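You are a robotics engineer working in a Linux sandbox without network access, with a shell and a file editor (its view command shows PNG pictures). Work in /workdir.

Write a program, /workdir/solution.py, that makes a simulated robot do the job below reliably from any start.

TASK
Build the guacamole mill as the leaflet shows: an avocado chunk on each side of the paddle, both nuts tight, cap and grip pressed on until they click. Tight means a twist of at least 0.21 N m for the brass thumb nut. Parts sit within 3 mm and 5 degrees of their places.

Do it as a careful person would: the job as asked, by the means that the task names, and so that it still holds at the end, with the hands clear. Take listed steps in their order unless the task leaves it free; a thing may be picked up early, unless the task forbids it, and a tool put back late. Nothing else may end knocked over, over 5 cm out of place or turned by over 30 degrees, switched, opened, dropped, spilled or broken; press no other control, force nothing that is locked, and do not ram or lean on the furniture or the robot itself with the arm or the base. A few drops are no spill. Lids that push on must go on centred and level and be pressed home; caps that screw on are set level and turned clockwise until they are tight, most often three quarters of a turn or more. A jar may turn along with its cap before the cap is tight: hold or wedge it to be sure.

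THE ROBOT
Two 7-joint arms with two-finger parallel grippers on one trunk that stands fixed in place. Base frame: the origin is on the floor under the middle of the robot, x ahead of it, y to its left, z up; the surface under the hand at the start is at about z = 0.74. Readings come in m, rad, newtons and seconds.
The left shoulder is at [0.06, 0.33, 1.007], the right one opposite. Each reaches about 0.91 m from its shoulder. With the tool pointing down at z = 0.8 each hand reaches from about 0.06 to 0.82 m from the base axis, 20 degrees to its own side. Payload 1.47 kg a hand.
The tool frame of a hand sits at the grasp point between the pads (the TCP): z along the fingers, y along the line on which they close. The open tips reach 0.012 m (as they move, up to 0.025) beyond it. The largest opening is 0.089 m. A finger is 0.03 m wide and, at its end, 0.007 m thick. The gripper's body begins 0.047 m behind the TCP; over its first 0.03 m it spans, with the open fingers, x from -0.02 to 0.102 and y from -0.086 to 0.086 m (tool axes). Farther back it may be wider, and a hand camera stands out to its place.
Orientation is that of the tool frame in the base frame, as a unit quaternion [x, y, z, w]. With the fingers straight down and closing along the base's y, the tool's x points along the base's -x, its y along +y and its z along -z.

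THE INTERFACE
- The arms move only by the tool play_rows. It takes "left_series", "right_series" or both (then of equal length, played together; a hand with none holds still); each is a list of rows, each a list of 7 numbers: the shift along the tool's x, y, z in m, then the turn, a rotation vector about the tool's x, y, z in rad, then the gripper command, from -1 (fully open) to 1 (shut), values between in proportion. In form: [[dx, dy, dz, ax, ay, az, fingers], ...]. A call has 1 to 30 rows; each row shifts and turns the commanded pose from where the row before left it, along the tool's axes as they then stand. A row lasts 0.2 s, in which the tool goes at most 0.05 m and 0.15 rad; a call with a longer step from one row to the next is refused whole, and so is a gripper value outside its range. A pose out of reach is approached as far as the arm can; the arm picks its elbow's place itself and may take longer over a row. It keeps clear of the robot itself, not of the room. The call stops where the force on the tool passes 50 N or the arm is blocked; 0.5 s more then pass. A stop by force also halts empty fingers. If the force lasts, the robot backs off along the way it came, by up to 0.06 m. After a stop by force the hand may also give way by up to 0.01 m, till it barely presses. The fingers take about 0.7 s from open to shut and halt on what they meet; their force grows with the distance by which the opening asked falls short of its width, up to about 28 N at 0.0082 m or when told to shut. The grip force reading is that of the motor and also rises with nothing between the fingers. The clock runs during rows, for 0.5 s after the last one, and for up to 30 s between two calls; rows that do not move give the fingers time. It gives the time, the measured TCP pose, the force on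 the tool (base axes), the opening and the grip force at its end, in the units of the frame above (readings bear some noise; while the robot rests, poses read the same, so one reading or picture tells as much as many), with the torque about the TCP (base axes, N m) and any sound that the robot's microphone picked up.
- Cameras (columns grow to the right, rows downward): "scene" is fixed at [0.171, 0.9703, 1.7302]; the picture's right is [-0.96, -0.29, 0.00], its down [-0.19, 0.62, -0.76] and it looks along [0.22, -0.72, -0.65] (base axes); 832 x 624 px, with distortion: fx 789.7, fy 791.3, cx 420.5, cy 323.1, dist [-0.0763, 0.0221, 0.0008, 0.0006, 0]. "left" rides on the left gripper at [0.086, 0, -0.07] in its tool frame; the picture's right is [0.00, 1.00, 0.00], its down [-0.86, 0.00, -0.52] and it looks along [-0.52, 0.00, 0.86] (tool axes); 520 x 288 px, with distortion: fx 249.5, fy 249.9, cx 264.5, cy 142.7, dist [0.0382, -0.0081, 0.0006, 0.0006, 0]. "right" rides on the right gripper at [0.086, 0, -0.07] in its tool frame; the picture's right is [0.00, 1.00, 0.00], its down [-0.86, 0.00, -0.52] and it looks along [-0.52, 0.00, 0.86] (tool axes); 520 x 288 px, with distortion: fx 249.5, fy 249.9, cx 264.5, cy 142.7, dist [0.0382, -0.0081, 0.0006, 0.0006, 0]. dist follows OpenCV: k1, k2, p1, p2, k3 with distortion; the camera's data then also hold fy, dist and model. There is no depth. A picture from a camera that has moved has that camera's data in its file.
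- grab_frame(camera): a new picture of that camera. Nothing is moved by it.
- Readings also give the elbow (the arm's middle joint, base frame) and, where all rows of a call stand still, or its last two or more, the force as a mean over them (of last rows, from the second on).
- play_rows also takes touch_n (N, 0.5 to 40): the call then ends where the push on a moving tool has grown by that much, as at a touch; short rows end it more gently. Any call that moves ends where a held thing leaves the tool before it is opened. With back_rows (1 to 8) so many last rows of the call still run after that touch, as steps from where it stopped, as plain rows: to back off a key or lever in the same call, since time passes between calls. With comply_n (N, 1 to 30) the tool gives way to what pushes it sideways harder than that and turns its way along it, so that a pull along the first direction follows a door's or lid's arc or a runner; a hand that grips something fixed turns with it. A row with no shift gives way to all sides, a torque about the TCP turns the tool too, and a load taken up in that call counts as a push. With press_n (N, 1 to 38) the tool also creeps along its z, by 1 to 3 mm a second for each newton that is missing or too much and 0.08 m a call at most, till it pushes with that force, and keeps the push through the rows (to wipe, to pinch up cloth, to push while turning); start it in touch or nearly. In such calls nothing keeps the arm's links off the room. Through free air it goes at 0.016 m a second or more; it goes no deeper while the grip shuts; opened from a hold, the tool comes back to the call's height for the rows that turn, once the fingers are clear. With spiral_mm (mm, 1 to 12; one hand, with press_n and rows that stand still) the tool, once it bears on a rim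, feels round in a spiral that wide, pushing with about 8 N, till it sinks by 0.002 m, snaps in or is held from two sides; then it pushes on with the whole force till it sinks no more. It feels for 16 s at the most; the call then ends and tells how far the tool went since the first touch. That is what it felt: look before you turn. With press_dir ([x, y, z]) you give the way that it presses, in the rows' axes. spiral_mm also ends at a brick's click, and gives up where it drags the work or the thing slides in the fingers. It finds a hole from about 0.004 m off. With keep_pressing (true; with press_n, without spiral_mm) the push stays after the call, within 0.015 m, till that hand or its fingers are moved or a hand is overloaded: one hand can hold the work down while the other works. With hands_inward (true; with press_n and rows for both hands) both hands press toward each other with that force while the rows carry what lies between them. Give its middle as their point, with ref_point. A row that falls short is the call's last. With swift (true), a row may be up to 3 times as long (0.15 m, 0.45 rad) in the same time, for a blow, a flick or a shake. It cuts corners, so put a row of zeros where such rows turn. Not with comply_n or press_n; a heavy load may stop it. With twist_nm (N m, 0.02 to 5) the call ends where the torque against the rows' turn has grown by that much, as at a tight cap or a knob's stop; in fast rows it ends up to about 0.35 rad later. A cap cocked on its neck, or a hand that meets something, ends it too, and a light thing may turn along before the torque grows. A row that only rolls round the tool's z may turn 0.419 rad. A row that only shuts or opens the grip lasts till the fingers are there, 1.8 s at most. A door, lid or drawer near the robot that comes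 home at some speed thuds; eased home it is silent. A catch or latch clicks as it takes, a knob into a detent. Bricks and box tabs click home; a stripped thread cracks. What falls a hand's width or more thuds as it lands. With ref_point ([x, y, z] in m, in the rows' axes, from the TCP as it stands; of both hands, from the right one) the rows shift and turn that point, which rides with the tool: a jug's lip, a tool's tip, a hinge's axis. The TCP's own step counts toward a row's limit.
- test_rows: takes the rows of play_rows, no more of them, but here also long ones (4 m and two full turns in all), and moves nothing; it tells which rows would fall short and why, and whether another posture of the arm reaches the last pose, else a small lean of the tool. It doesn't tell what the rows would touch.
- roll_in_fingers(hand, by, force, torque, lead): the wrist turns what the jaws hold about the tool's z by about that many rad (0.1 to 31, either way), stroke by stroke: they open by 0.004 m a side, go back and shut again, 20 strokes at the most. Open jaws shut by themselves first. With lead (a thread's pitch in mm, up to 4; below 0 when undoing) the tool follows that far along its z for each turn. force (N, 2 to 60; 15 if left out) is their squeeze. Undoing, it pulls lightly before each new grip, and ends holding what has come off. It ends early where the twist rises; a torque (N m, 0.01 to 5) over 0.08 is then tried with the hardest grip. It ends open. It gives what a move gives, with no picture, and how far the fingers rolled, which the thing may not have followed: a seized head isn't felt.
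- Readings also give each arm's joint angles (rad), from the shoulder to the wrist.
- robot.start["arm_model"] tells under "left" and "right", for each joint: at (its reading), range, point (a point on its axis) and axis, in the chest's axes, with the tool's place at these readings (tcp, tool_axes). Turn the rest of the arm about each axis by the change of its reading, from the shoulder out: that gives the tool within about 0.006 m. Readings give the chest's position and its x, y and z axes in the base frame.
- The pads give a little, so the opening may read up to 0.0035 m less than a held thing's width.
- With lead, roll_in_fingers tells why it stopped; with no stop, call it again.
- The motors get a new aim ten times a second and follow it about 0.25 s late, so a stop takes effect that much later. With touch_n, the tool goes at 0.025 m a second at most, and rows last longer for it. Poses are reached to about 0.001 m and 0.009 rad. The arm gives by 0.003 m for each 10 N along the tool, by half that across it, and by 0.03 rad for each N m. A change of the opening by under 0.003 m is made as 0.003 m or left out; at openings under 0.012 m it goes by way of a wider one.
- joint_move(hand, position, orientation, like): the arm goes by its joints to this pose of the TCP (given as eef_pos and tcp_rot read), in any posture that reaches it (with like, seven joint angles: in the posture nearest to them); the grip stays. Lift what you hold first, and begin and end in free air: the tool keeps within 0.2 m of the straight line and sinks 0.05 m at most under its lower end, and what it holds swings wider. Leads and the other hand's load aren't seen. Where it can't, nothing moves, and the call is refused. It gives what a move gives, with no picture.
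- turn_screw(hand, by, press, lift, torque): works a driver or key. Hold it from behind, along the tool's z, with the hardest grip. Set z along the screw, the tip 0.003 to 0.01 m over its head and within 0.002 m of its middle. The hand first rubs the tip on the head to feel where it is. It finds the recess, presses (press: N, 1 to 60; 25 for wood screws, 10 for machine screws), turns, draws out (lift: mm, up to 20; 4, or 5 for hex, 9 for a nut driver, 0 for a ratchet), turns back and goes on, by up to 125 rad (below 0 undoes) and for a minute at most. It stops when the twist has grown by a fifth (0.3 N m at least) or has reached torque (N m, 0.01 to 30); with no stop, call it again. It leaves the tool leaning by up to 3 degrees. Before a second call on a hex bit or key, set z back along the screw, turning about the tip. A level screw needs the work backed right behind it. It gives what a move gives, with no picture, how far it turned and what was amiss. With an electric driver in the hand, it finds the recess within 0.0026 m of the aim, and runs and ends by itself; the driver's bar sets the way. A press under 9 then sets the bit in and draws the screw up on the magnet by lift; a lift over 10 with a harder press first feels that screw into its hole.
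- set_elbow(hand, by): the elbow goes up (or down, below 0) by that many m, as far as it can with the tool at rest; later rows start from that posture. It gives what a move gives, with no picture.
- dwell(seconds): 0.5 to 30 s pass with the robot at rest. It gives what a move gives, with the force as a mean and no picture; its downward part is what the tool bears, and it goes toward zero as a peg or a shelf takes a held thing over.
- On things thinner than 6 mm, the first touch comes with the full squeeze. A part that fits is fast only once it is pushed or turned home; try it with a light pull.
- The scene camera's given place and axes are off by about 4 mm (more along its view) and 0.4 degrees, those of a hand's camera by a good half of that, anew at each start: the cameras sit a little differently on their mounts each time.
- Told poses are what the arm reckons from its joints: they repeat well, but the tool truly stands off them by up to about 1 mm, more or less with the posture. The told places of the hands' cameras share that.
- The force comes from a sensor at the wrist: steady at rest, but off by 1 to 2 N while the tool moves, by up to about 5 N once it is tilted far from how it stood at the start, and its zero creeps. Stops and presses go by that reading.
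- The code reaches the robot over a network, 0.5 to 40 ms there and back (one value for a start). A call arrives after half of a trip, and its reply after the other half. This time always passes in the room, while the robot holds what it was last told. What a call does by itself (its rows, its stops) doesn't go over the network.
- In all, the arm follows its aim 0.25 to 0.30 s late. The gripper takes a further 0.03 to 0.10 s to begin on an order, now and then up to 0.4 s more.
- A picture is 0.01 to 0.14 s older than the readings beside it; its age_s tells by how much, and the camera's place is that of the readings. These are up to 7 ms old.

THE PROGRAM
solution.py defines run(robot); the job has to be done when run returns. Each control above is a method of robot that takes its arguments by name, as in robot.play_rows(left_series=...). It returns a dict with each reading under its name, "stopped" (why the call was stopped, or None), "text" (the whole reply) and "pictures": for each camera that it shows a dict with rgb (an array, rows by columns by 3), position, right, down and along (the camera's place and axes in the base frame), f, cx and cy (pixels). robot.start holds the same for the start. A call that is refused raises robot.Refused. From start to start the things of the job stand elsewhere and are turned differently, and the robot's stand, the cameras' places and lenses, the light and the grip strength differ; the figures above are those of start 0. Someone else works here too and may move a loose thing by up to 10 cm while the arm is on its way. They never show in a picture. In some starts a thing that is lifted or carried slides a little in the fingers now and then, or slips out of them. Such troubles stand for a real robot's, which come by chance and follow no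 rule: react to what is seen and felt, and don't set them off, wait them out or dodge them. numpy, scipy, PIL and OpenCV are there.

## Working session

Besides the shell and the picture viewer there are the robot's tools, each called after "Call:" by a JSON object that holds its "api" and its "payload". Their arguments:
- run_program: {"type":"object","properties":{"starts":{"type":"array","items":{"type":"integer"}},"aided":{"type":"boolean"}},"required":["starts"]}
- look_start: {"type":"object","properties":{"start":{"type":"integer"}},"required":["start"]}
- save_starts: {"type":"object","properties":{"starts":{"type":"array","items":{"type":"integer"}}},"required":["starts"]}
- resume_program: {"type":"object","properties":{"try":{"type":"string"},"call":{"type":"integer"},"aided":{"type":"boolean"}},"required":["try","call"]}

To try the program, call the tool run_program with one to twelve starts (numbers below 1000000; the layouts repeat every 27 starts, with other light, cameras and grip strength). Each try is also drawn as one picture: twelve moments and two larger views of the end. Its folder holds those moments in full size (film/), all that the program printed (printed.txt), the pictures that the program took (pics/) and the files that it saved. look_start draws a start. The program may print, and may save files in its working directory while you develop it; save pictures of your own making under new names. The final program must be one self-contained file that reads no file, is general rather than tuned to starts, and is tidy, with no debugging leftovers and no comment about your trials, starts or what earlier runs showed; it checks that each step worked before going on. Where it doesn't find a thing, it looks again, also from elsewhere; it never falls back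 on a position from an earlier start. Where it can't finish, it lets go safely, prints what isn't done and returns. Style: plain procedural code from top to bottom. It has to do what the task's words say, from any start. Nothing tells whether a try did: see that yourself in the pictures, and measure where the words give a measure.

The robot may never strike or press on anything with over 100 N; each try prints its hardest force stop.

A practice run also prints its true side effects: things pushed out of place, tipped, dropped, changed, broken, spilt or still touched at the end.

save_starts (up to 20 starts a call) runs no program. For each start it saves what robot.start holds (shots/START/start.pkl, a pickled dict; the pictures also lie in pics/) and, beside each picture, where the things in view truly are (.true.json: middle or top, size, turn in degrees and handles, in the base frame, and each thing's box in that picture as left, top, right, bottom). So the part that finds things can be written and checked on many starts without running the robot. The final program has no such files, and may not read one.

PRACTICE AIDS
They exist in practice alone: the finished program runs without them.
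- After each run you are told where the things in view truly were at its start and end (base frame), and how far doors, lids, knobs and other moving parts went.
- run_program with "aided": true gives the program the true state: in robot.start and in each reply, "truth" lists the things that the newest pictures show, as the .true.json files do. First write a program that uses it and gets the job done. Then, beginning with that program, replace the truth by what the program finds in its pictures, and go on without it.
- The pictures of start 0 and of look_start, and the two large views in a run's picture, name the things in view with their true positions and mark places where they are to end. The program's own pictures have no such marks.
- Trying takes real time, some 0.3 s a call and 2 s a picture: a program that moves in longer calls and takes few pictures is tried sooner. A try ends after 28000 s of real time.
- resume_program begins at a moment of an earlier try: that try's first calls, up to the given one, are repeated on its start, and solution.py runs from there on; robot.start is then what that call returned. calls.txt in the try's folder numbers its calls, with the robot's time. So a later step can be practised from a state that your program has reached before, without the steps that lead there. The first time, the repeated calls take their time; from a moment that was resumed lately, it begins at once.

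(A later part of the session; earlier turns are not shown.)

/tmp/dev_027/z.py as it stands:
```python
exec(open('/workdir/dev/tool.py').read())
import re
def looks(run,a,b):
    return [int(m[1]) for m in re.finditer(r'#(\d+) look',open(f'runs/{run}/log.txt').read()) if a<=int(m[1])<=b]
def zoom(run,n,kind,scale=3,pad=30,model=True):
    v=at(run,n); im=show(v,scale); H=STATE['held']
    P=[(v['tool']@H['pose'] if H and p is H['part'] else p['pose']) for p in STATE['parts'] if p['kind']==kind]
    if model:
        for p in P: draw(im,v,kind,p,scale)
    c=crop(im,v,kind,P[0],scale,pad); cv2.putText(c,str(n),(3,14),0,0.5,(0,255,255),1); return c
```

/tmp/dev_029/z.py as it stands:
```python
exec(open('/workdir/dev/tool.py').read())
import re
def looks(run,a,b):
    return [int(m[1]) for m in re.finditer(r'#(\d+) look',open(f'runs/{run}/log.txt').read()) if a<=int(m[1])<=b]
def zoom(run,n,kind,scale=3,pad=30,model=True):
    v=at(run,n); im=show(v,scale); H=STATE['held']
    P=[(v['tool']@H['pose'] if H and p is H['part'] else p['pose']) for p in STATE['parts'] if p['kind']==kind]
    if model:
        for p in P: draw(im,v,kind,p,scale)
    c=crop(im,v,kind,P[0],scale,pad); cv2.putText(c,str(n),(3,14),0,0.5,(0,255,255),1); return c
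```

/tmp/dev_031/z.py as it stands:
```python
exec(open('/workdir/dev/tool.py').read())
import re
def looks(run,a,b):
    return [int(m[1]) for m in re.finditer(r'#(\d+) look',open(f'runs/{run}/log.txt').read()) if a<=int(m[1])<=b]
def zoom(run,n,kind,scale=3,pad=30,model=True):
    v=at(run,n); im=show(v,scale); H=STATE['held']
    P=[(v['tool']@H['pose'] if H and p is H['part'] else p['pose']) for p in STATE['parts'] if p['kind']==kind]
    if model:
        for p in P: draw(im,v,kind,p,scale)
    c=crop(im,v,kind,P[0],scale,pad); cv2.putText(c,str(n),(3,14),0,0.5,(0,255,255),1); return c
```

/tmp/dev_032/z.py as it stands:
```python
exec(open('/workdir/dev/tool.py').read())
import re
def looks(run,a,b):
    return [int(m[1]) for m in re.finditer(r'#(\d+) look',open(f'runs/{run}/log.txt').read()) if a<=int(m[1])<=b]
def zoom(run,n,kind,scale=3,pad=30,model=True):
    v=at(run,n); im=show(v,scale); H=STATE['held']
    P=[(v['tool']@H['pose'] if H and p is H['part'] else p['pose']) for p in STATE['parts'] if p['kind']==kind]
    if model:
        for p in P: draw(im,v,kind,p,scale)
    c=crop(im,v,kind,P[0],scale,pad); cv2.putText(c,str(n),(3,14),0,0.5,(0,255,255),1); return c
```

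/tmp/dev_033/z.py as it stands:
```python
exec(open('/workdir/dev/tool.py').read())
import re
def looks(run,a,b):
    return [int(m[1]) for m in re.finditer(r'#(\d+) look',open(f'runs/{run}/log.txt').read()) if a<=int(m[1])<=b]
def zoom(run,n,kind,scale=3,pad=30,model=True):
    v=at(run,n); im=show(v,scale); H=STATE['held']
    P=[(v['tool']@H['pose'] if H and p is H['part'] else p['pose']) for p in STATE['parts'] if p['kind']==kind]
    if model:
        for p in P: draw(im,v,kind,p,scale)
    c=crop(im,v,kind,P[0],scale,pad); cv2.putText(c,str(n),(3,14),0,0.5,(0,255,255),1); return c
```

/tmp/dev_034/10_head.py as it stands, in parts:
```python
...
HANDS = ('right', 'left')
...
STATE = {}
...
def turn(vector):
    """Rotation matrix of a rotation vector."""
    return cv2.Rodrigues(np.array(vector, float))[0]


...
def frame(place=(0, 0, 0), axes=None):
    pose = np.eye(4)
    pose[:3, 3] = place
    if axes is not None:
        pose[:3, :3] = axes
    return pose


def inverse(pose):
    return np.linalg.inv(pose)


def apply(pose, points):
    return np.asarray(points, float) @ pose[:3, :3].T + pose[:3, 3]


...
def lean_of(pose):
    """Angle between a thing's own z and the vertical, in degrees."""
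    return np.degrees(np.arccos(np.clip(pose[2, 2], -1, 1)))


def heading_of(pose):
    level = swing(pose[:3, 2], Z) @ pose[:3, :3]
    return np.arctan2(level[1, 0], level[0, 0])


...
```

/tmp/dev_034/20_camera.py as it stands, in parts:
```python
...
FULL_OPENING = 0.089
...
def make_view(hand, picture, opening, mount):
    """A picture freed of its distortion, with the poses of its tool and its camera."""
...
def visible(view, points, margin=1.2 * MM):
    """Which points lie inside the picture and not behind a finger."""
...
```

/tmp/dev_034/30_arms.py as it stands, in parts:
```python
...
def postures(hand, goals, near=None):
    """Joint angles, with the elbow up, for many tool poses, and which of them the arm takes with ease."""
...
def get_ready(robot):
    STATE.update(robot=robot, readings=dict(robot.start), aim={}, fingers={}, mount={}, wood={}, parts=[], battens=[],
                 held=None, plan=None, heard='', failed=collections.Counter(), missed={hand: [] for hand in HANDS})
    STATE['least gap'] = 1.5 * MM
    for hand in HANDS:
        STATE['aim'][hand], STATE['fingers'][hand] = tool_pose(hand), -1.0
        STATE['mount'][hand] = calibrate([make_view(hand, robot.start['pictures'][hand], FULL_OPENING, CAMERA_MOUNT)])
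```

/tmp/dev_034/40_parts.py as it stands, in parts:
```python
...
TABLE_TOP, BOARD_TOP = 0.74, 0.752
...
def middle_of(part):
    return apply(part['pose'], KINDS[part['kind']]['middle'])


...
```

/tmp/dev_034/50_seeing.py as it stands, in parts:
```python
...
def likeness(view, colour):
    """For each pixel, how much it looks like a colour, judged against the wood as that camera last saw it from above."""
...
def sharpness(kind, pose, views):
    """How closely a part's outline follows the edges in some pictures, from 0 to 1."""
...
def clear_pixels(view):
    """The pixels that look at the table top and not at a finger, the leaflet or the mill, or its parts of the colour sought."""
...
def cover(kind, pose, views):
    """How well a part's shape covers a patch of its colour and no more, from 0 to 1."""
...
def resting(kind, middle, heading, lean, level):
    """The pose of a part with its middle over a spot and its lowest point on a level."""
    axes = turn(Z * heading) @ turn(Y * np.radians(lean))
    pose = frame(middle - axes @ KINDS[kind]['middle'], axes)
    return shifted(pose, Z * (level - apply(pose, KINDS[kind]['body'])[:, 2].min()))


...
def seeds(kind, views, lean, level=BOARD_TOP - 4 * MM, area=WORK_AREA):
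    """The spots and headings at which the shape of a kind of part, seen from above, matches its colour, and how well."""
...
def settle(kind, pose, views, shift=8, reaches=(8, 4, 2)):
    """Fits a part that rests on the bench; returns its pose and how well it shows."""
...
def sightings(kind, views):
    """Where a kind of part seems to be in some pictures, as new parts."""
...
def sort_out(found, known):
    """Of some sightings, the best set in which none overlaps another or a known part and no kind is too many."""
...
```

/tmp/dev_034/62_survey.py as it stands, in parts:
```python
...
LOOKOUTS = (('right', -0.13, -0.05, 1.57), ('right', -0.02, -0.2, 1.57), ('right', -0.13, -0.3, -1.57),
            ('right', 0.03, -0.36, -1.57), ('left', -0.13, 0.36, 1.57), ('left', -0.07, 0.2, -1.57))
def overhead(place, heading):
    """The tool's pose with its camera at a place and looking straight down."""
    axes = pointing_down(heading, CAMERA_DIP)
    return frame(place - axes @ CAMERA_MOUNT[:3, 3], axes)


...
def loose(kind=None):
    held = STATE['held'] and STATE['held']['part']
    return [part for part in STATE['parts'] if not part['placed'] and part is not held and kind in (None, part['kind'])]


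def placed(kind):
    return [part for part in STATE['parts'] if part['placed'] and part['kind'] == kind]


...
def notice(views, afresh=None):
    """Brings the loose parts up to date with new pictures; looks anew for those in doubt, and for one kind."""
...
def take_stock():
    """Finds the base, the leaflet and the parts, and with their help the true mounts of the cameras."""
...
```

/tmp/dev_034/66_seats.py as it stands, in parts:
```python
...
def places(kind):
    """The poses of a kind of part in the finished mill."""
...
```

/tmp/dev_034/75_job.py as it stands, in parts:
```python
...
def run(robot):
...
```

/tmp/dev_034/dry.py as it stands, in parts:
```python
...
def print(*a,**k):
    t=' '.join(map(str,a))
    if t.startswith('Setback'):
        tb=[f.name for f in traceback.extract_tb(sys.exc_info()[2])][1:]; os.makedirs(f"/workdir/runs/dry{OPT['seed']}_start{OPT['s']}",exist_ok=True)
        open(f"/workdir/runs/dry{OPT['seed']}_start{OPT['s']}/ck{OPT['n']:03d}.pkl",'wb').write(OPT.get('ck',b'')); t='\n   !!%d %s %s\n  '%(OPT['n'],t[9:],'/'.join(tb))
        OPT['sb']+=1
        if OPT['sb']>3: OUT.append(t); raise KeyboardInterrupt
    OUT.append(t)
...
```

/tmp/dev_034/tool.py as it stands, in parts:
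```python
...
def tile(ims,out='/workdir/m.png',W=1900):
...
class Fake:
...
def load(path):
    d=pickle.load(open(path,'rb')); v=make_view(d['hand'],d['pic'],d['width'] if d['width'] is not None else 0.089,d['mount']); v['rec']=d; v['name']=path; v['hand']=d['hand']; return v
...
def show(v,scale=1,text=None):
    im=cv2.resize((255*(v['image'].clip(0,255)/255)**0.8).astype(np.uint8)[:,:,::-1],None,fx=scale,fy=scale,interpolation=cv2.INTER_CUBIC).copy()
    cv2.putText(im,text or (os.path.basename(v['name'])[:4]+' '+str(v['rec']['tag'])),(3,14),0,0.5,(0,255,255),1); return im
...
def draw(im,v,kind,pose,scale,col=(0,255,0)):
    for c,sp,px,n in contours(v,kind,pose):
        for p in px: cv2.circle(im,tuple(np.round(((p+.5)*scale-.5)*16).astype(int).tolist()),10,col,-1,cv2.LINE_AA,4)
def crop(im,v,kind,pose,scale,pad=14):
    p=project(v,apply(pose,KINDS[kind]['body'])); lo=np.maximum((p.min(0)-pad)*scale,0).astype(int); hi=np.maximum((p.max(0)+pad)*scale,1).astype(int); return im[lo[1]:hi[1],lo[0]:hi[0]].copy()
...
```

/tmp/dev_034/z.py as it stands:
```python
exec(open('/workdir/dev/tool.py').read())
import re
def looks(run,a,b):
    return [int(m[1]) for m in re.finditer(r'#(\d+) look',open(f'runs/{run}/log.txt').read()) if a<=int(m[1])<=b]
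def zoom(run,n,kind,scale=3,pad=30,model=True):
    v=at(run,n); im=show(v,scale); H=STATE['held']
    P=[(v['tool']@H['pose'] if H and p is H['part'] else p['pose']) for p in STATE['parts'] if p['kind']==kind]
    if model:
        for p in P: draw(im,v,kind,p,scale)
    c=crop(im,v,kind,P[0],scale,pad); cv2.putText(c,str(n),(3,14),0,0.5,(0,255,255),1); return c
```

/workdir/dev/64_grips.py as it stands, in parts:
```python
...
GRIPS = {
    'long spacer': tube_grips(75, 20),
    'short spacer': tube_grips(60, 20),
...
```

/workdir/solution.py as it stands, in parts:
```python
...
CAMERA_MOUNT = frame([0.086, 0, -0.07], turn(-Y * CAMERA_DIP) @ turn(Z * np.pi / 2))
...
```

```bash
cd /workdir; cat > /tmp/fb.py <<'E'
# replay of perception on the pictures of a final-build run
exec(open('/workdir/dev/z.py').read())
from PIL import Image
def pics(run,a=1,b=9999):
    fs=[(int(os.path.basename(f).split('_')[0]),f) for f in glob.glob(f'/workdir/runs/{run}/pics/*.png')]
    return [(n,f) for n,f in sorted(fs) if a<=n<=b and 'scene' not in f]
def pv(f,w=0.089):
    h=f[:-4].split('_')[-1]; d=json.load(open(f[:-4]+'.json')); d['rgb']=np.array(Image.open(f).convert('RGB'))
    v=make_view(h,d,w,STATE['mount'][h]); v['name']=f; v['rec']={'tag':''}; return v
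def stock(run,verbose=True):
    global find_base,survey
    s=int(run.split('start')[1]); get_ready(Fake(s)); STATE.pop('bench',None)
    st=STATE['robot'].start['pictures']
    vs=[make_view(h,st[h],FULL_OPENING,STATE['mount'][h]) for h in HANDS]
    P=pics(run); k=0
    while 'bench' not in STATE:
        vs.append(pv(P[k][1])); k+=1
        for part in sort_out(sightings('base', vs) + sightings('deck', vs), []):
            if part['kind'] == 'base' and part['score'] > 0.5:
                part.update(pose=part['pose'] @ frame(axes=turn(Z * np.pi * (part['pose'][0, 0] < 0))), placed=True)
                STATE['parts'], STATE['bench'] = [part], part['pose']; break
    n=sum(postures(hand,[overhead(apply(STATE['bench'],[x,y,0.39]),hd)])[1][0] for hand,x,y,hd in LOOKOUTS)
    first=vs[2:]; rest=[pv(f) for _,f in P[k:k+n]]
    fb,sv=find_base,survey
    find_base=lambda:first; survey=lambda:rest
    take_stock(); find_base,survey=fb,sv
    if verbose:
        for p in STATE['parts']: print('%-13s'%p['kind'],p['placed'],middle_of(p),'lean %.0f hd %.0f'%(lean_of(p['pose']),np.degrees(heading_of(p['pose']))),round(p['score'],2))
    return first+rest
E
python3 - <<'E'
exec(open('/tmp/fb.py').read())
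vs=stock('034_start411')
L=placed('leaflet')[0]; print(inverse(STATE['bench'])@L['pose'])
sp=resting('long spacer',np.array([0.578,-0.222,0]),0,0,TABLE_TOP)
ims=[]
for v in vs:
    im=show(v,1); im[clear_pixels(v)==0]//=2; draw(im,v,'long spacer',sp,1); ims.append(im)
    ims.append(np.repeat((likeness(v,'black')*255).astype(np.uint8)[...,None],3,2))
tile(ims[:12],W=1100)
print(settle('long spacer',sp,vs)[1],cover('long spacer',sp,vs))
print([(s[0].round(3),round(s[2],2)) for s in seeds('long spacer',vs,0)])
print([(middle_of(p).round(3),round(p['score'],2),round(lean_of(p['pose']))) for p in sightings('long spacer',vs)])
E
```

```text
base          True [ 0.4581 -0.1529  0.763 ] lean 0 hd -1 0.78
leaflet       True [ 0.7339 -0.0966  0.8714] lean 0 hd 4 1.0
chunk         False [ 0.2929 -0.3509  0.7665] lean 0 hd 1 0.77
crank         False [ 0.2754 -0.0816  0.7669] lean 0 hd -1 0.78
deck          False [0.4827 0.137  0.7671] lean 0 hd -1 0.89
short spacer  False [ 0.38   -0.5696  0.7819] lean 0 hd 3 0.88
bridge        False [ 0.3386 -0.1512  0.768 ] lean 0 hd 179 0.86
grip          False [ 0.2531 -0.3002  0.7647] lean 90 hd 113 0.84
paddle        False [ 0.3696 -0.4968  0.7658] lean 0 hd -1 0.8
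sieve         False [0.2563 0.0575 0.7534] lean 0 hd 7 0.79
bowl          False [ 0.4807 -0.3733  0.7798] lean 0 hd 2 0.76
hopper        False [0.3052 0.2631 0.8179] lean 0 hd 1 0.76
long spacer   False [ 0.5104 -0.4972  0.7893] lean 0 hd -2 0.75
short spacer  False [ 0.3228 -0.5111  0.7818] lean 0 hd -2 0.73
chunk         False [ 0.3633 -0.3515  0.7665] lean 0 hd 2 0.72
nut           False [ 0.4434 -0.5812  0.7589] lean 0 hd 6 0.72
nut           False [ 0.3254 -0.44    0.7589] lean 0 hd 10 0.69
cap           False [ 0.3588 -0.2961  0.761 ] lean 0 hd -4 0.58
long spacer   False [ 0.5775 -0.2222  0.7773] lean 0 hd -2 0.67
[[ 0.997  -0.077   0.0001  0.1797]
 [ 0.077   0.997   0.      0.0513]
 [-0.0001 -0.      1.     -0.012 ]
 [ 0.      0.      0.      1.    ]]
0.6559880717965421 0.5816275538038532
[(array([ 0.51 , -0.496,  0.786]), np.float32(0.67)), (array([ 0.28 , -0.058,  0.786]), np.float32(0.66)), (array([ 0.28 , -0.104,  0.786]), np.float32(0.64)), (array([ 0.578, -0.222,  0.786]), np.float32(0.56)), (array([0.234, 0.052, 0.786]), np.float32(0.48)), (array([0.234, 0.072, 0.786]), np.float32(0.47)), (array([0.232, 0.096, 0.786]), np.float32(0.45)), (array([0.262, 0.244, 0.786]), np.float32(0.37))]
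[(array([ 0.51 , -0.497,  0.789]), np.float64(0.82), 0), (array([ 0.578, -0.222,  0.777]), np.float64(0.66), 0), (array([ 0.274, -0.08 ,  0.762]), np.float64(0.86), 90), (array([ 0.274, -0.08 ,  0.762]), np.float64(0.86), 90)]
```

View /workdir/m.png

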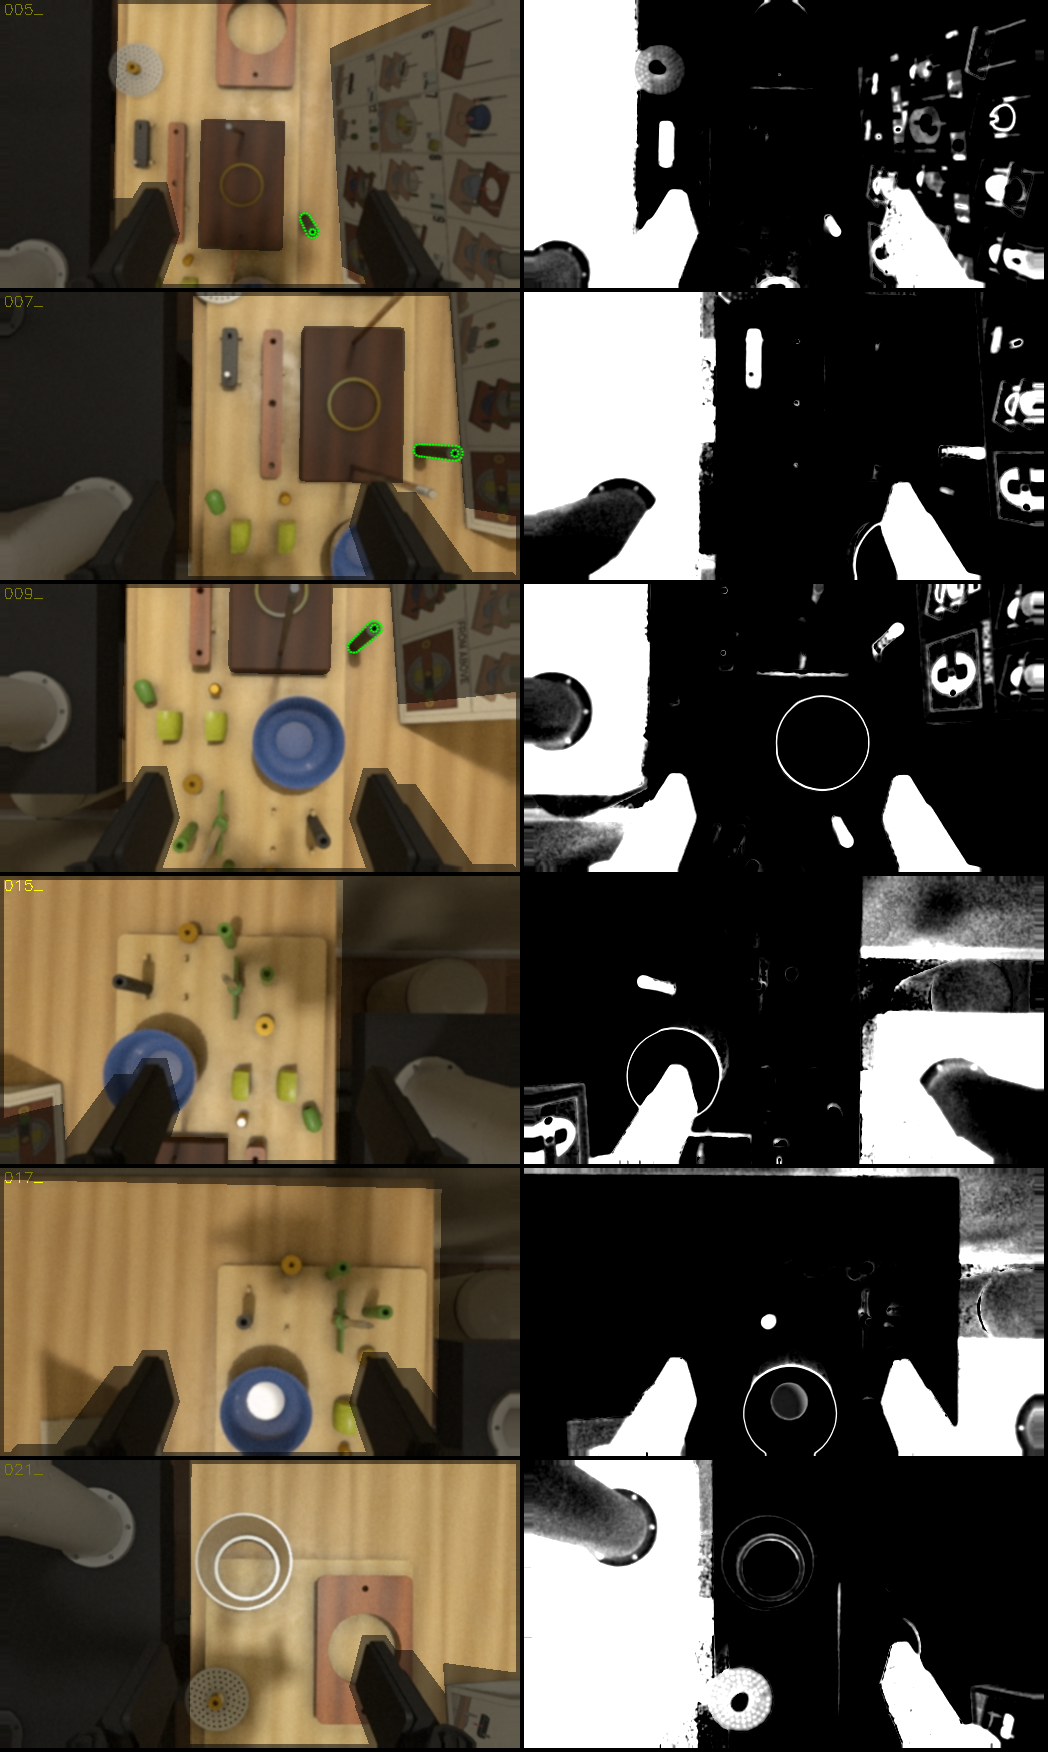

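```bash
cd /workdir; python3 - <<'E'
exec(open('/tmp/fb.py').read())
vs=stock('034_start411',False)
sp=[p for p in loose('long spacer') if p['pose'][0,3]>0.55][0]['pose']
ims=[]
for n,f in pics('034_start411',70,135):
    v=pv(f,0.028 if n<80 else 0.089)
    if not visible(v,apply(sp,[[0,0,0.04]]))[0]: continue
    pose,sc=settle('long spacer',sp,[v],3,(5,3,2))
    print(n,round(sc,2),round(cover('long spacer',sp,[v]),2),round(sharpness('long spacer',sp,[v]),2),v['eye'][:3,3].round(2),v['eye'][:3,2].round(2),STATE['wood']['right'].round(2))
    im=show(v,2); l=cv2.resize(np.repeat((likeness(v,'black')*255).astype(np.uint8)[...,None],3,2),None,fx=2,fy=2)
    c=crop(im,v,'long spacer',sp,2,40); cv2.putText(c,str(n),(3,14),0,0.5,(0,255,255),1)
    ims+=[c,crop(l,v,'long spacer',sp,2,40)]
tile(ims[:24],W=1500)
E
```

```text
96 0.58 0.5 0.55 [ 0.33 -0.2   1.14] [-0. -0. -1.] [4.84 0.23 0.5 ]
98 0.69 0.53 0.75 [ 0.43 -0.35  1.14] [-0. -0. -1.] [4.84 0.24 0.53]
130 0.79 0.6 0.76 [ 0.5  -0.28  1.14] [ 0.  0. -1.] [4.9  0.24 0.51]
```

View /workdir/m.png

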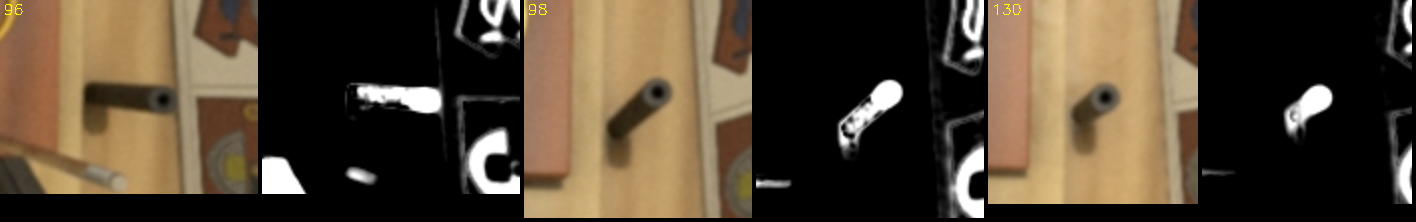

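```bash
cd /workdir; sed -n 20,100p runs/034_start411/calls.txt | awk '{printf "%s:%s:%s ", $1,$2,substr($4,1,4)}'; echo; python3 - <<'E'
exec(open('/tmp/fb.py').read())
vs=stock('034_start411',False)
ims=[]
for n,f in pics('034_start411',26,135):
    v=pv(f,0.089)
    print(n,v['hand'],v['eye'][:3,3].round(2),v['eye'][:3,2].round(2))
    ims.append(show(v,0.7))
tile(ims[:30],W=1850)
E
```

```text
20:35.4:play 21:35.4:grab 22:47.2:join 23:50.0:join 24:50.7:play 25:50.7:grab 26:55.8:play 27:57.4:join 28:64.0:play 29:64.7:play 30:64.7:grab 31:66.7:play 32:69.4:join 33:71.7:play 34:72.8:play 35:72.8:grab 36:73.8:play 37:75.7:play 38:77.6:play 39:78.7:play 40:78.7:grab 41:80.1:play 42:81.4:play 43:84.3:play 44:86.8:join 45:90.3:play 46:90.3:grab 47:91.5:play 48:92.4:play 49:93.3:play 50:94.3:play 51:100.8:play 52:102.5:play 53:103.2:play 54:103.9:play 55:104.8:play 56:106.4:play 57:108.1:play 58:110.1:join 59:116.6:play 60:118.3:play 61:118.3:grab 62:120.3:play 63:123.3:join 64:129.8:play 65:131.5:play 66:131.5:grab 67:133.9:play 68:135.9:join 69:142.4:play 70:143.9:play 71:143.9:grab 72:147.6:play 73:150.1:join 74:150.8:play 75:152.2:play 76:152.2:grab 77:154.6:join 78:154.6:grab 79:156.3:play 80:161.4:join 81:162.1:play 82:162.1:grab 83:163.9:join 84:163.9:grab 85:166.9:join 86:170.7:join 87:170.7:grab 88:176.0:join 89:176.0:grab 90:179.5:join 91:181.8:join 92:188.3:play 93:189.8:play 94:189.8:grab 95:192.1:play 96:194.2:join 97:200.7:play 98:202.4:play 99:202.4:grab 100:206.0:play 
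26 left [0.39 0.05 1.15] [-0.  0. -1.]
31 right [ 0.51 -0.5   1.01] [-0.  0. -1.]
38 right [ 0.46 -0.15  0.99] [-0.  0. -1.]
44 right [ 0.6  -0.5   0.96] [-0.52  0.01 -0.86]
50 right [ 0.6 -0.5  0.9] [-0.52  0.01 -0.86]
58 right [0.52 0.   1.12] [-0.36 -0.35 -0.86]
77 right [ 0.46 -0.15  0.99] [-0.  0. -1.]
84 right [ 0.27 -0.08  0.98] [-0. -0. -1.]
90 right [0.33 0.02 0.93] [-0.29 -0.5  -0.82]
96 right [ 0.33 -0.2   1.14] [-0. -0. -1.]
98 right [ 0.43 -0.35  1.14] [-0. -0. -1.]
103 right [ 0.33 -0.45  1.14] [ 0.  0. -1.]
105 right [ 0.48 -0.51  1.14] [ 0.  0. -1.]
109 left [0.33 0.21 1.15] [-0.  0. -1.]
111 left [0.39 0.05 1.15] [-0.  0. -1.]
117 right [ 0.27 -0.08  0.98] [-0.  0. -1.]
124 right [0.33 0.02 0.93] [-0.29 -0.5  -0.82]
128 right [ 0.39 -0.13  1.14] [-0.  0. -1.]
130 right [ 0.5  -0.28  1.14] [ 0.  0. -1.]
135 right [ 0.39 -0.38  1.14] [-0.  0. -1.]
```

View /workdir/m.png

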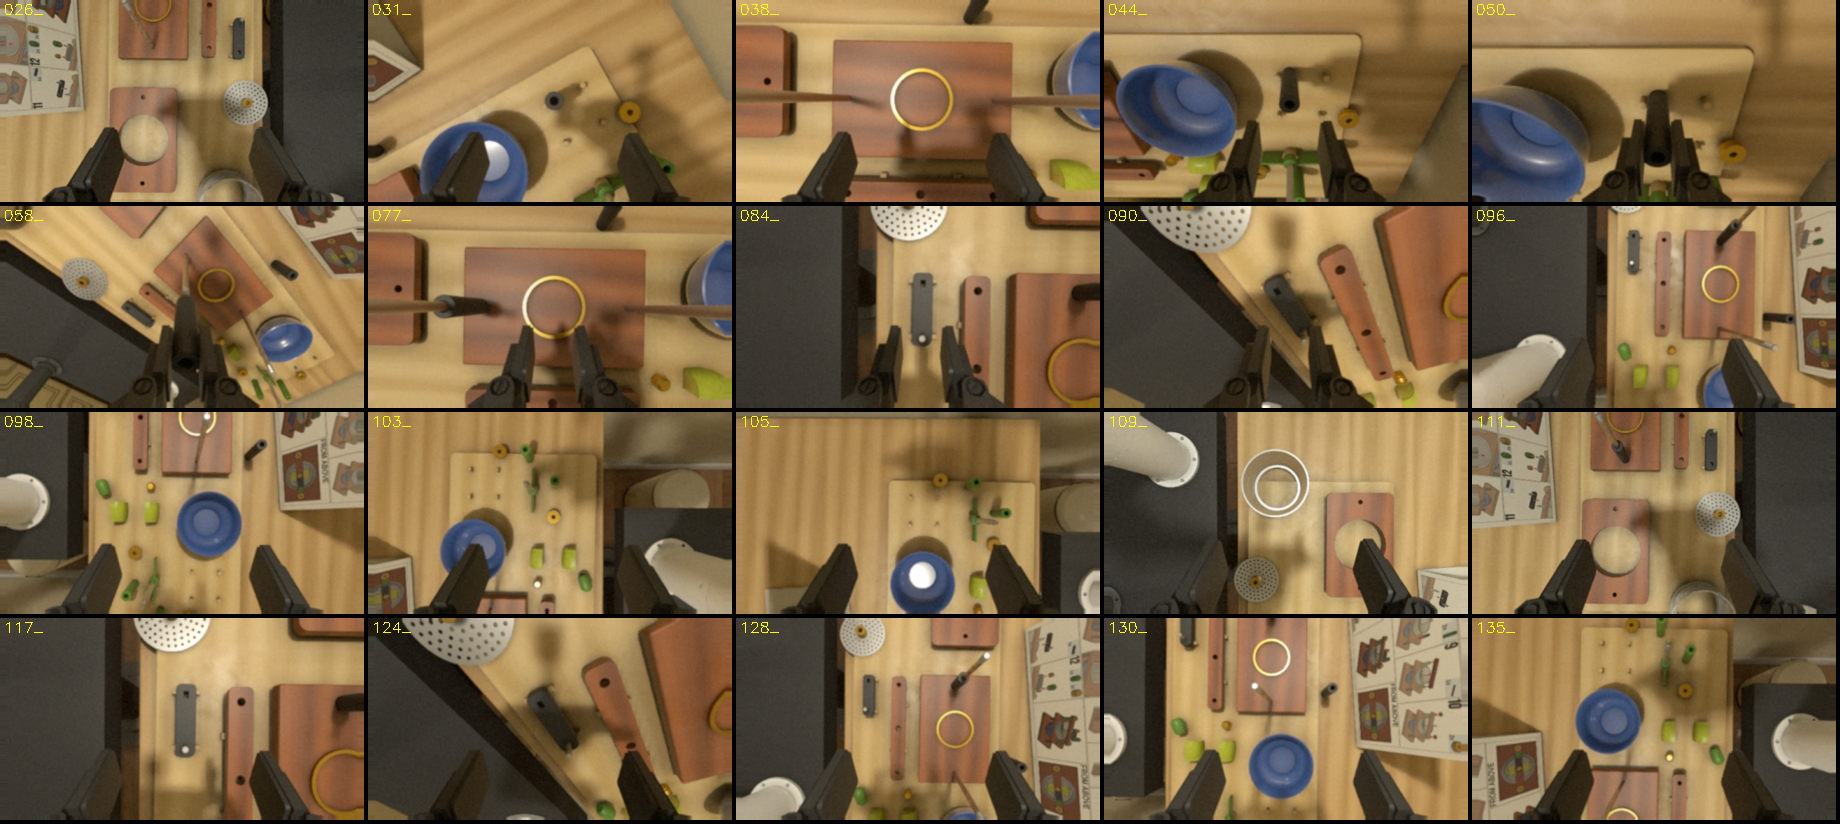

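```bash
cd /workdir; python3 - <<'E'
exec(open('/tmp/fb.py').read())
_so=sort_out
def sort_out(found,known):
    r=_so(found,known)
    f=lambda L:[(p['kind'][:4],tuple(middle_of(p)[:2].round(3).tolist()),round(float(p['score']),2),round(lean_of(p['pose']))) for p in L if p['kind'] in('long spacer','crank')]
    print('FOUND',f(found)); print('   KEPT',f(r)); return r
vs=stock('034_start411',False)
run='034_start411'
P=dict(pics(run))
print('--31'); notice([pv(P[31])],afresh='long spacer')
a=min(loose('long spacer'),key=lambda p:p['pose'][1,3]); a['pose']=places('long spacer')[1]; a.update(placed=True,place=1)
print('--84'); notice([pv(P[84],0.028)],afresh='long spacer')
print('--84,90'); notice([pv(P[84],0.028),pv(P[90],0.028)],afresh='long spacer')
print('--search'); notice([pv(P[n]) for n in (96,98,103,105,109,111)],afresh='long spacer')
E
```

```text
FOUND []
   KEPT []
FOUND [('cran', (0.275, -0.08), 0.78, 0), ('cran', (0.275, -0.08), 0.75, 0), ('cran', (0.273, -0.08), 0.74, 0), ('cran', (0.273, -0.08), 0.72, 0), ('long', (0.511, -0.499), 0.75, 0), ('long', (0.577, -0.22), 0.67, 0), ('long', (0.273, -0.08), 0.84, 90), ('long', (0.273, -0.08), 0.84, 90)]
   KEPT [('cran', (0.275, -0.08), 0.78, 0), ('long', (0.511, -0.499), 0.75, 0), ('long', (0.577, -0.22), 0.67, 0)]
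--31
FOUND [('cran', (0.275, -0.082), 0.78, 0), ('long', (0.511, -0.497), 0.89, 0), ('long', (0.578, -0.222), 0.67, 0), ('long', (0.511, -0.497), 0.89, 0)]
   KEPT [('long', (0.511, -0.497), 0.89, 0), ('cran', (0.275, -0.082), 0.78, 0), ('long', (0.578, -0.222), 0.67, 0)]
--84
FOUND [('cran', (0.274, -0.081), 0.8, 0), ('long', (0.578, -0.222), 0.67, 0)]
   KEPT [('cran', (0.274, -0.081), 0.8, 0), ('long', (0.578, -0.222), 0.67, 0)]
--84,90
FOUND [('cran', (0.275, -0.081), 0.73, 0), ('long', (0.578, -0.222), 0.67, 0)]
   KEPT [('cran', (0.275, -0.081), 0.73, 0), ('long', (0.578, -0.222), 0.67, 0)]
--search
FOUND [('cran', (0.276, -0.081), 0.78, 0), ('long', (0.577, -0.222), 0.64, 0), ('long', (0.577, -0.222), 0.64, 0), ('long', (0.274, -0.079), 0.87, 90), ('long', (0.274, -0.079), 0.87, 90)]
   KEPT [('cran', (0.276, -0.081), 0.78, 0), ('long', (0.577, -0.222), 0.64, 0)]
```

```bash
cd /workdir; python3 - <<'E'
exec(open('/tmp/fb.py').read())
run='034_start411'
st=Fake(411).start
for h in HANDS:
    a=np.array(Image.open(f'runs/{run}/pics/000_{h}.png').convert('RGB')).astype(int); b=st['pictures'][h]['rgb'].astype(int)
    print(h,np.abs(a-b).mean(),json.load(open(f'runs/{run}/pics/000_{h}.json')),{k:v for k,v in st['pictures'][h].items() if k!='rgb'})
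_so=sort_out
def sort_out(found,known):
    r=_so(found,known)
    f=lambda L:[(p['kind'][:4],tuple(middle_of(p)[:2].round(3).tolist()),round(float(p['score']),2),round(lean_of(p['pose']))) for p in L]
    print('FOUND',f(found)); print('   KEPT',f(r)); return r
vs=stock(run,False)
print(inverse(CAMERA_MOUNT)@STATE['mount']['right'])
E
diff <(md5sum < runs/034_start411/solution.py) <(md5sum < solution.py); ls runs/034_start411/pics | grep png | head -30 | tr '\n' ' '
```

```text
right 0.0 {'position': [0.3018, -0.4639, 1.1727], 'right': [0.0003, 1.0, 0.0009], 'down': [0.8564, -0.0007, 0.5164], 'along': [0.5164, 0.0007, -0.8564], 'f': 249.5, 'cx': 264.5, 'cy': 142.7, 'fy': 249.9, 'dist': [0.0382, -0.0081, 0.0006, 0.0006, 0], 'model': 'radial', 'age_s': 0.023} {'position': array([ 0.3018, -0.4639,  1.1727]), 'right': array([0.0003, 1.    , 0.0009]), 'down': array([ 0.8564, -0.0007,  0.5164]), 'along': array([ 0.5164,  0.0007, -0.8564]), 'f': 249.5, 'cx': 264.5, 'cy': 142.7, 'fy': 249.9, 'dist': array([ 0.0382, -0.0081,  0.0006,  0.0006,  0.    ]), 'model': 'radial', 'age_s': 0.023}
left 0.0 {'position': [0.3776, 0.0023, 1.0742], 'right': [0.0003, 1.0, 0.0013], 'down': [0.8558, -0.001, 0.5173], 'along': [0.5173, 0.001, -0.8558], 'f': 249.5, 'cx': 264.5, 'cy': 142.7, 'fy': 249.9, 'dist': [0.0382, -0.0081, 0.0006, 0.0006, 0], 'model': 'radial', 'age_s': 0.04} {'position': array([0.3776, 0.0023, 1.0742]), 'right': array([0.0003, 1.    , 0.0013]), 'down': array([ 0.8558, -0.001 ,  0.5173]), 'along': array([ 0.5173,  0.001 , -0.8558]), 'f': 249.5, 'cx': 264.5, 'cy': 142.7, 'fy': 249.9, 'dist': array([ 0.0382, -0.0081,  0.0006,  0.0006,  0.    ]), 'model': 'radial', 'age_s': 0.04}
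FOUND [('base', (0.458, -0.152), 0.78, 0), ('base', (0.458, -0.152), 0.77, 0), ('base', (0.483, 0.138), 0.53, 0), ('base', (0.483, 0.138), 0.53, 0), ('deck', (0.483, 0.137), 0.86, 0), ('deck', (0.483, 0.137), 0.86, 0), ('deck', (0.485, 0.143), 0.62, 0), ('deck', (0.485, 0.143), 0.62, 0)]
   KEPT [('deck', (0.483, 0.137), 0.86, 0), ('base', (0.458, -0.152), 0.78, 0)]
FOUND [('bowl', (0.481, -0.375), 0.76, 0), ('deck', (0.483, 0.137), 0.89, 0), ('deck', (0.483, 0.137), 0.89, 0), ('deck', (0.485, 0.138), 0.73, 0), ('deck', (0.485, 0.138), 0.73, 0), ('hopp', (0.305, 0.263), 0.76, 0), ('siev', (0.256, 0.058), 0.79, 0), ('padd', (0.37, -0.498), 0.8, 0), ('padd', (0.37, -0.498), 0.8, 0), ('brid', (0.338, -0.149), 0.86, 0), ('brid', (0.338, -0.149), 0.86, 0), ('brid', (0.336, -0.148), 0.71, 0), ('brid', (0.337, -0.148), 0.72, 0), ('brid', (0.426, 0.138), 0.45, 0), ('brid', (0.426, 0.138), 0.45, 0), ('cran', (0.275, -0.08), 0.78, 0), ('cran', (0.275, -0.08), 0.75, 0), ('cran', (0.273, -0.08), 0.74, 0), ('cran', (0.273, -0.08), 0.72, 0), ('long', (0.511, -0.499), 0.75, 0), ('long', (0.577, -0.22), 0.67, 0), ('long', (0.273, -0.08), 0.84, 90), ('long', (0.273, -0.08), 0.84, 90), ('shor', (0.381, -0.572), 0.88, 0), ('shor', (0.323, -0.513), 0.73, 0), ('shor', (0.245, -0.286), 0.45, 90), ('shor', (0.245, -0.287), 0.46, 90), ('shor', (0.366, -0.481), 0.44, 90), ('shor', (0.366, -0.481), 0.44, 90), ('chun', (0.291, -0.349), 0.61, 0), ('chun', (0.292, -0.349), 0.77, 0), ('chun', (0.362, -0.349), 0.53, 0), ('chun', (0.363, -0.35), 0.72, 0), ('nut', (0.446, -0.585), 0.64, 180), ('nut', (0.444, -0.583), 0.72, 0), ('nut', (0.326, -0.442), 0.66, 180), ('nut', (0.326, -0.442), 0.69, 0), ('nut', (0.256, 0.058), 0.47, 0), ('nut', (0.324, -0.441), 0.51, 90), ('nut', (0.329, -0.442), 0.43, 90), ('nut',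 (0.448, -0.582), 0.43, 90), ('nut', (0.441, -0.58), 0.42, 90), ('nut', (0.254, 0.058), 0.47, 90), ('grip', (0.254, -0.302), 0.59, 0), ('grip', (0.369, -0.499), 0.5, 0), ('grip', (0.38, -0.572), 0.55, 0), ('grip', (0.322, -0.515), 0.53, 0), ('grip', (0.252, -0.298), 0.83, 90), ('grip', (0.253, -0.298), 0.84, 90), ('grip', (0.384, -0.58), 0.57, 90), ('grip', (0.383, -0.579), 0.52, 90), ('grip', (0.316, -0.522), 0.44, 90), ('grip', (0.316, -0.521), 0.41, 90), ('cap', (0.329, -0.438), 0.41, 0), ('cap', (0.253, 0.058), 0.69, 0), ('cap', (0.358, -0.294), 0.58, 0), ('cap', (0.329, -0.445), 0.5, 90), ('cap', (0.326, -0.442), 0.51, 90), ('cap', (0.254, 0.057), 0.71, 90), ('cap', (0.254, 0.058), 0.71, 90), ('cap', (0.358, -0.294), 0.56, 90), ('cap', (0.358, -0.295), 0.57, 90)]
   KEPT [('chun', (0.292, -0.349), 0.77, 0), ('cran', (0.275, -0.08), 0.78, 0), ('deck', (0.483, 0.137), 0.89, 0), ('shor', (0.381, -0.572), 0.88, 0), ('brid', (0.338, -0.149), 0.86, 0), ('grip', (0.253, -0.298), 0.84, 90), ('padd', (0.37, -0.498), 0.8, 0), ('siev', (0.256, 0.058), 0.79, 0), ('bowl', (0.481, -0.375), 0.76, 0), ('hopp', (0.305, 0.263), 0.76, 0), ('long', (0.511, -0.499), 0.75, 0), ('shor', (0.323, -0.513), 0.73, 0), ('chun', (0.363, -0.35), 0.72, 0), ('nut', (0.444, -0.583), 0.72, 0), ('nut', (0.326, -0.442), 0.69, 0), ('cap', (0.358, -0.294), 0.58, 0), ('long', (0.577, -0.22), 0.67, 0)]
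[[ 1.      0.0066 -0.0001 -0.0003]
 [-0.0066  1.      0.0022 -0.0014]
 [ 0.0001 -0.0022  1.     -0.0016]
 [ 0.      0.      0.      1.    ]]
000_left.png 000_right.png 000_scene.png 005_right.png 007_right.png 009_right.png 015_right.png 017_right.png 021_left.png 026_left.png 031_right.png 038_right.png 044_right.png 050_right.png 058_right.png 077_right.png 084_right.png 090_right.png 096_right.png 098_right.png 1010_right.png 1015_right.png 1019_right.png 1026_right.png 1033_right.png 1039_right.png 103_right.png 1053_right.png 1058_right.png 105_right.png 
```

```bash
cd /workdir; md5sum solution.py /tmp/solution_034.py; ls runs | tail -15; cat runs/034_start414/printed.txt; echo ----; cat runs/034_start415/printed.txt; echo ----; cat runs/034_start416/printed.txt; echo ---; cat runs/034_start411/printed.txt
```

```text
01edf9d58b2964da4a1f8ad47dae0cb7  solution.py
01edf9d58b2964da4a1f8ad47dae0cb7  /tmp/solution_034.py
034_start410
034_start411
034_start412
034_start413
034_start414
034_start415
034_start416
dry0_start18
dry0_start22
dry0_start5
dry1_start22
dry1_start26
dry1_start5
dry5_start5
dry6_start5
Setback: the paddle does not sit in the fingers as it should.
Setback: the nut is not between the fingers.
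Setback: the grip does not click.
The mill is built.
----
Setback: the fingers met something on their way to the deck.
Setback: the fingers met something on their way to the deck.
Setback: there is no room to set the chunk down as it is held.
The mill is built.
----
Setback: the left hand was short of its goal.
Setback: the left hand was short of its goal.
Setback: the left hand was short of its goal.
Setback: the left hand was short of its goal.
Setback: the left hand was short of its goal.
The mill is built.
---
Setback: no long spacer is to be seen.
Setback: no long spacer is to be seen.
Setback: the mill is not to be seen where it was.
Setback: the mill is not to be seen where it was.
Setback: the mill is not to be seen where it was.
Setback: the mill is not to be seen where it was.
Setback: the mill is not to be seen where it was.
Setback: the fingers did not close on the sieve as they should.
Setback: the right hand was stopped in row 14 (right hand): the held thing left the tool; the commanded pose is now the measured one.
Setback: the right hand was stopped in row 14 (right hand): the held thing left the tool; the commanded pose is now the measured one.
Setback: the right hand was stopped in row 14 (right hand): the force on the tool changed by as much as was asked; the commanded pose now lies on the row's line, as far along as the tool got.
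Setback: the right hand was stopped in row 14 (right hand): the held thing left the tool; the commanded pose is now the measured one.
Setback: the right hand was stopped in row 15 (right hand): the force on the tool changed by as much as was asked; the commanded pose now lies on the row's line, as far along as the tool got.
Setback: the right hand was stopped in row 21 (right hand): the held thing left the tool; the commanded pose is now the measured one.
Setback: the right hand was stopped in row 15 (right hand): the force on the tool changed by as much as was asked; the commanded pose now lies on the row's line, as far along as the tool got.
Setback: the right hand was stopped in row 14 (right hand): the force on the tool changed by as much as was asked; the commanded pose now lies on the row's line, as far along as the tool got.
Setback: the right hand was stopped in row 15 (right hand): the force on the tool changed by as much as was asked; the commanded pose now lies on the row's line, as far along as the tool got.
Setback: the right hand was stopped in row 20 (right hand): the held thing left the tool; the commanded pose is now the measured one.
Not done: chunk, short spacer, bridge, nut, crank, grip, cap.
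```

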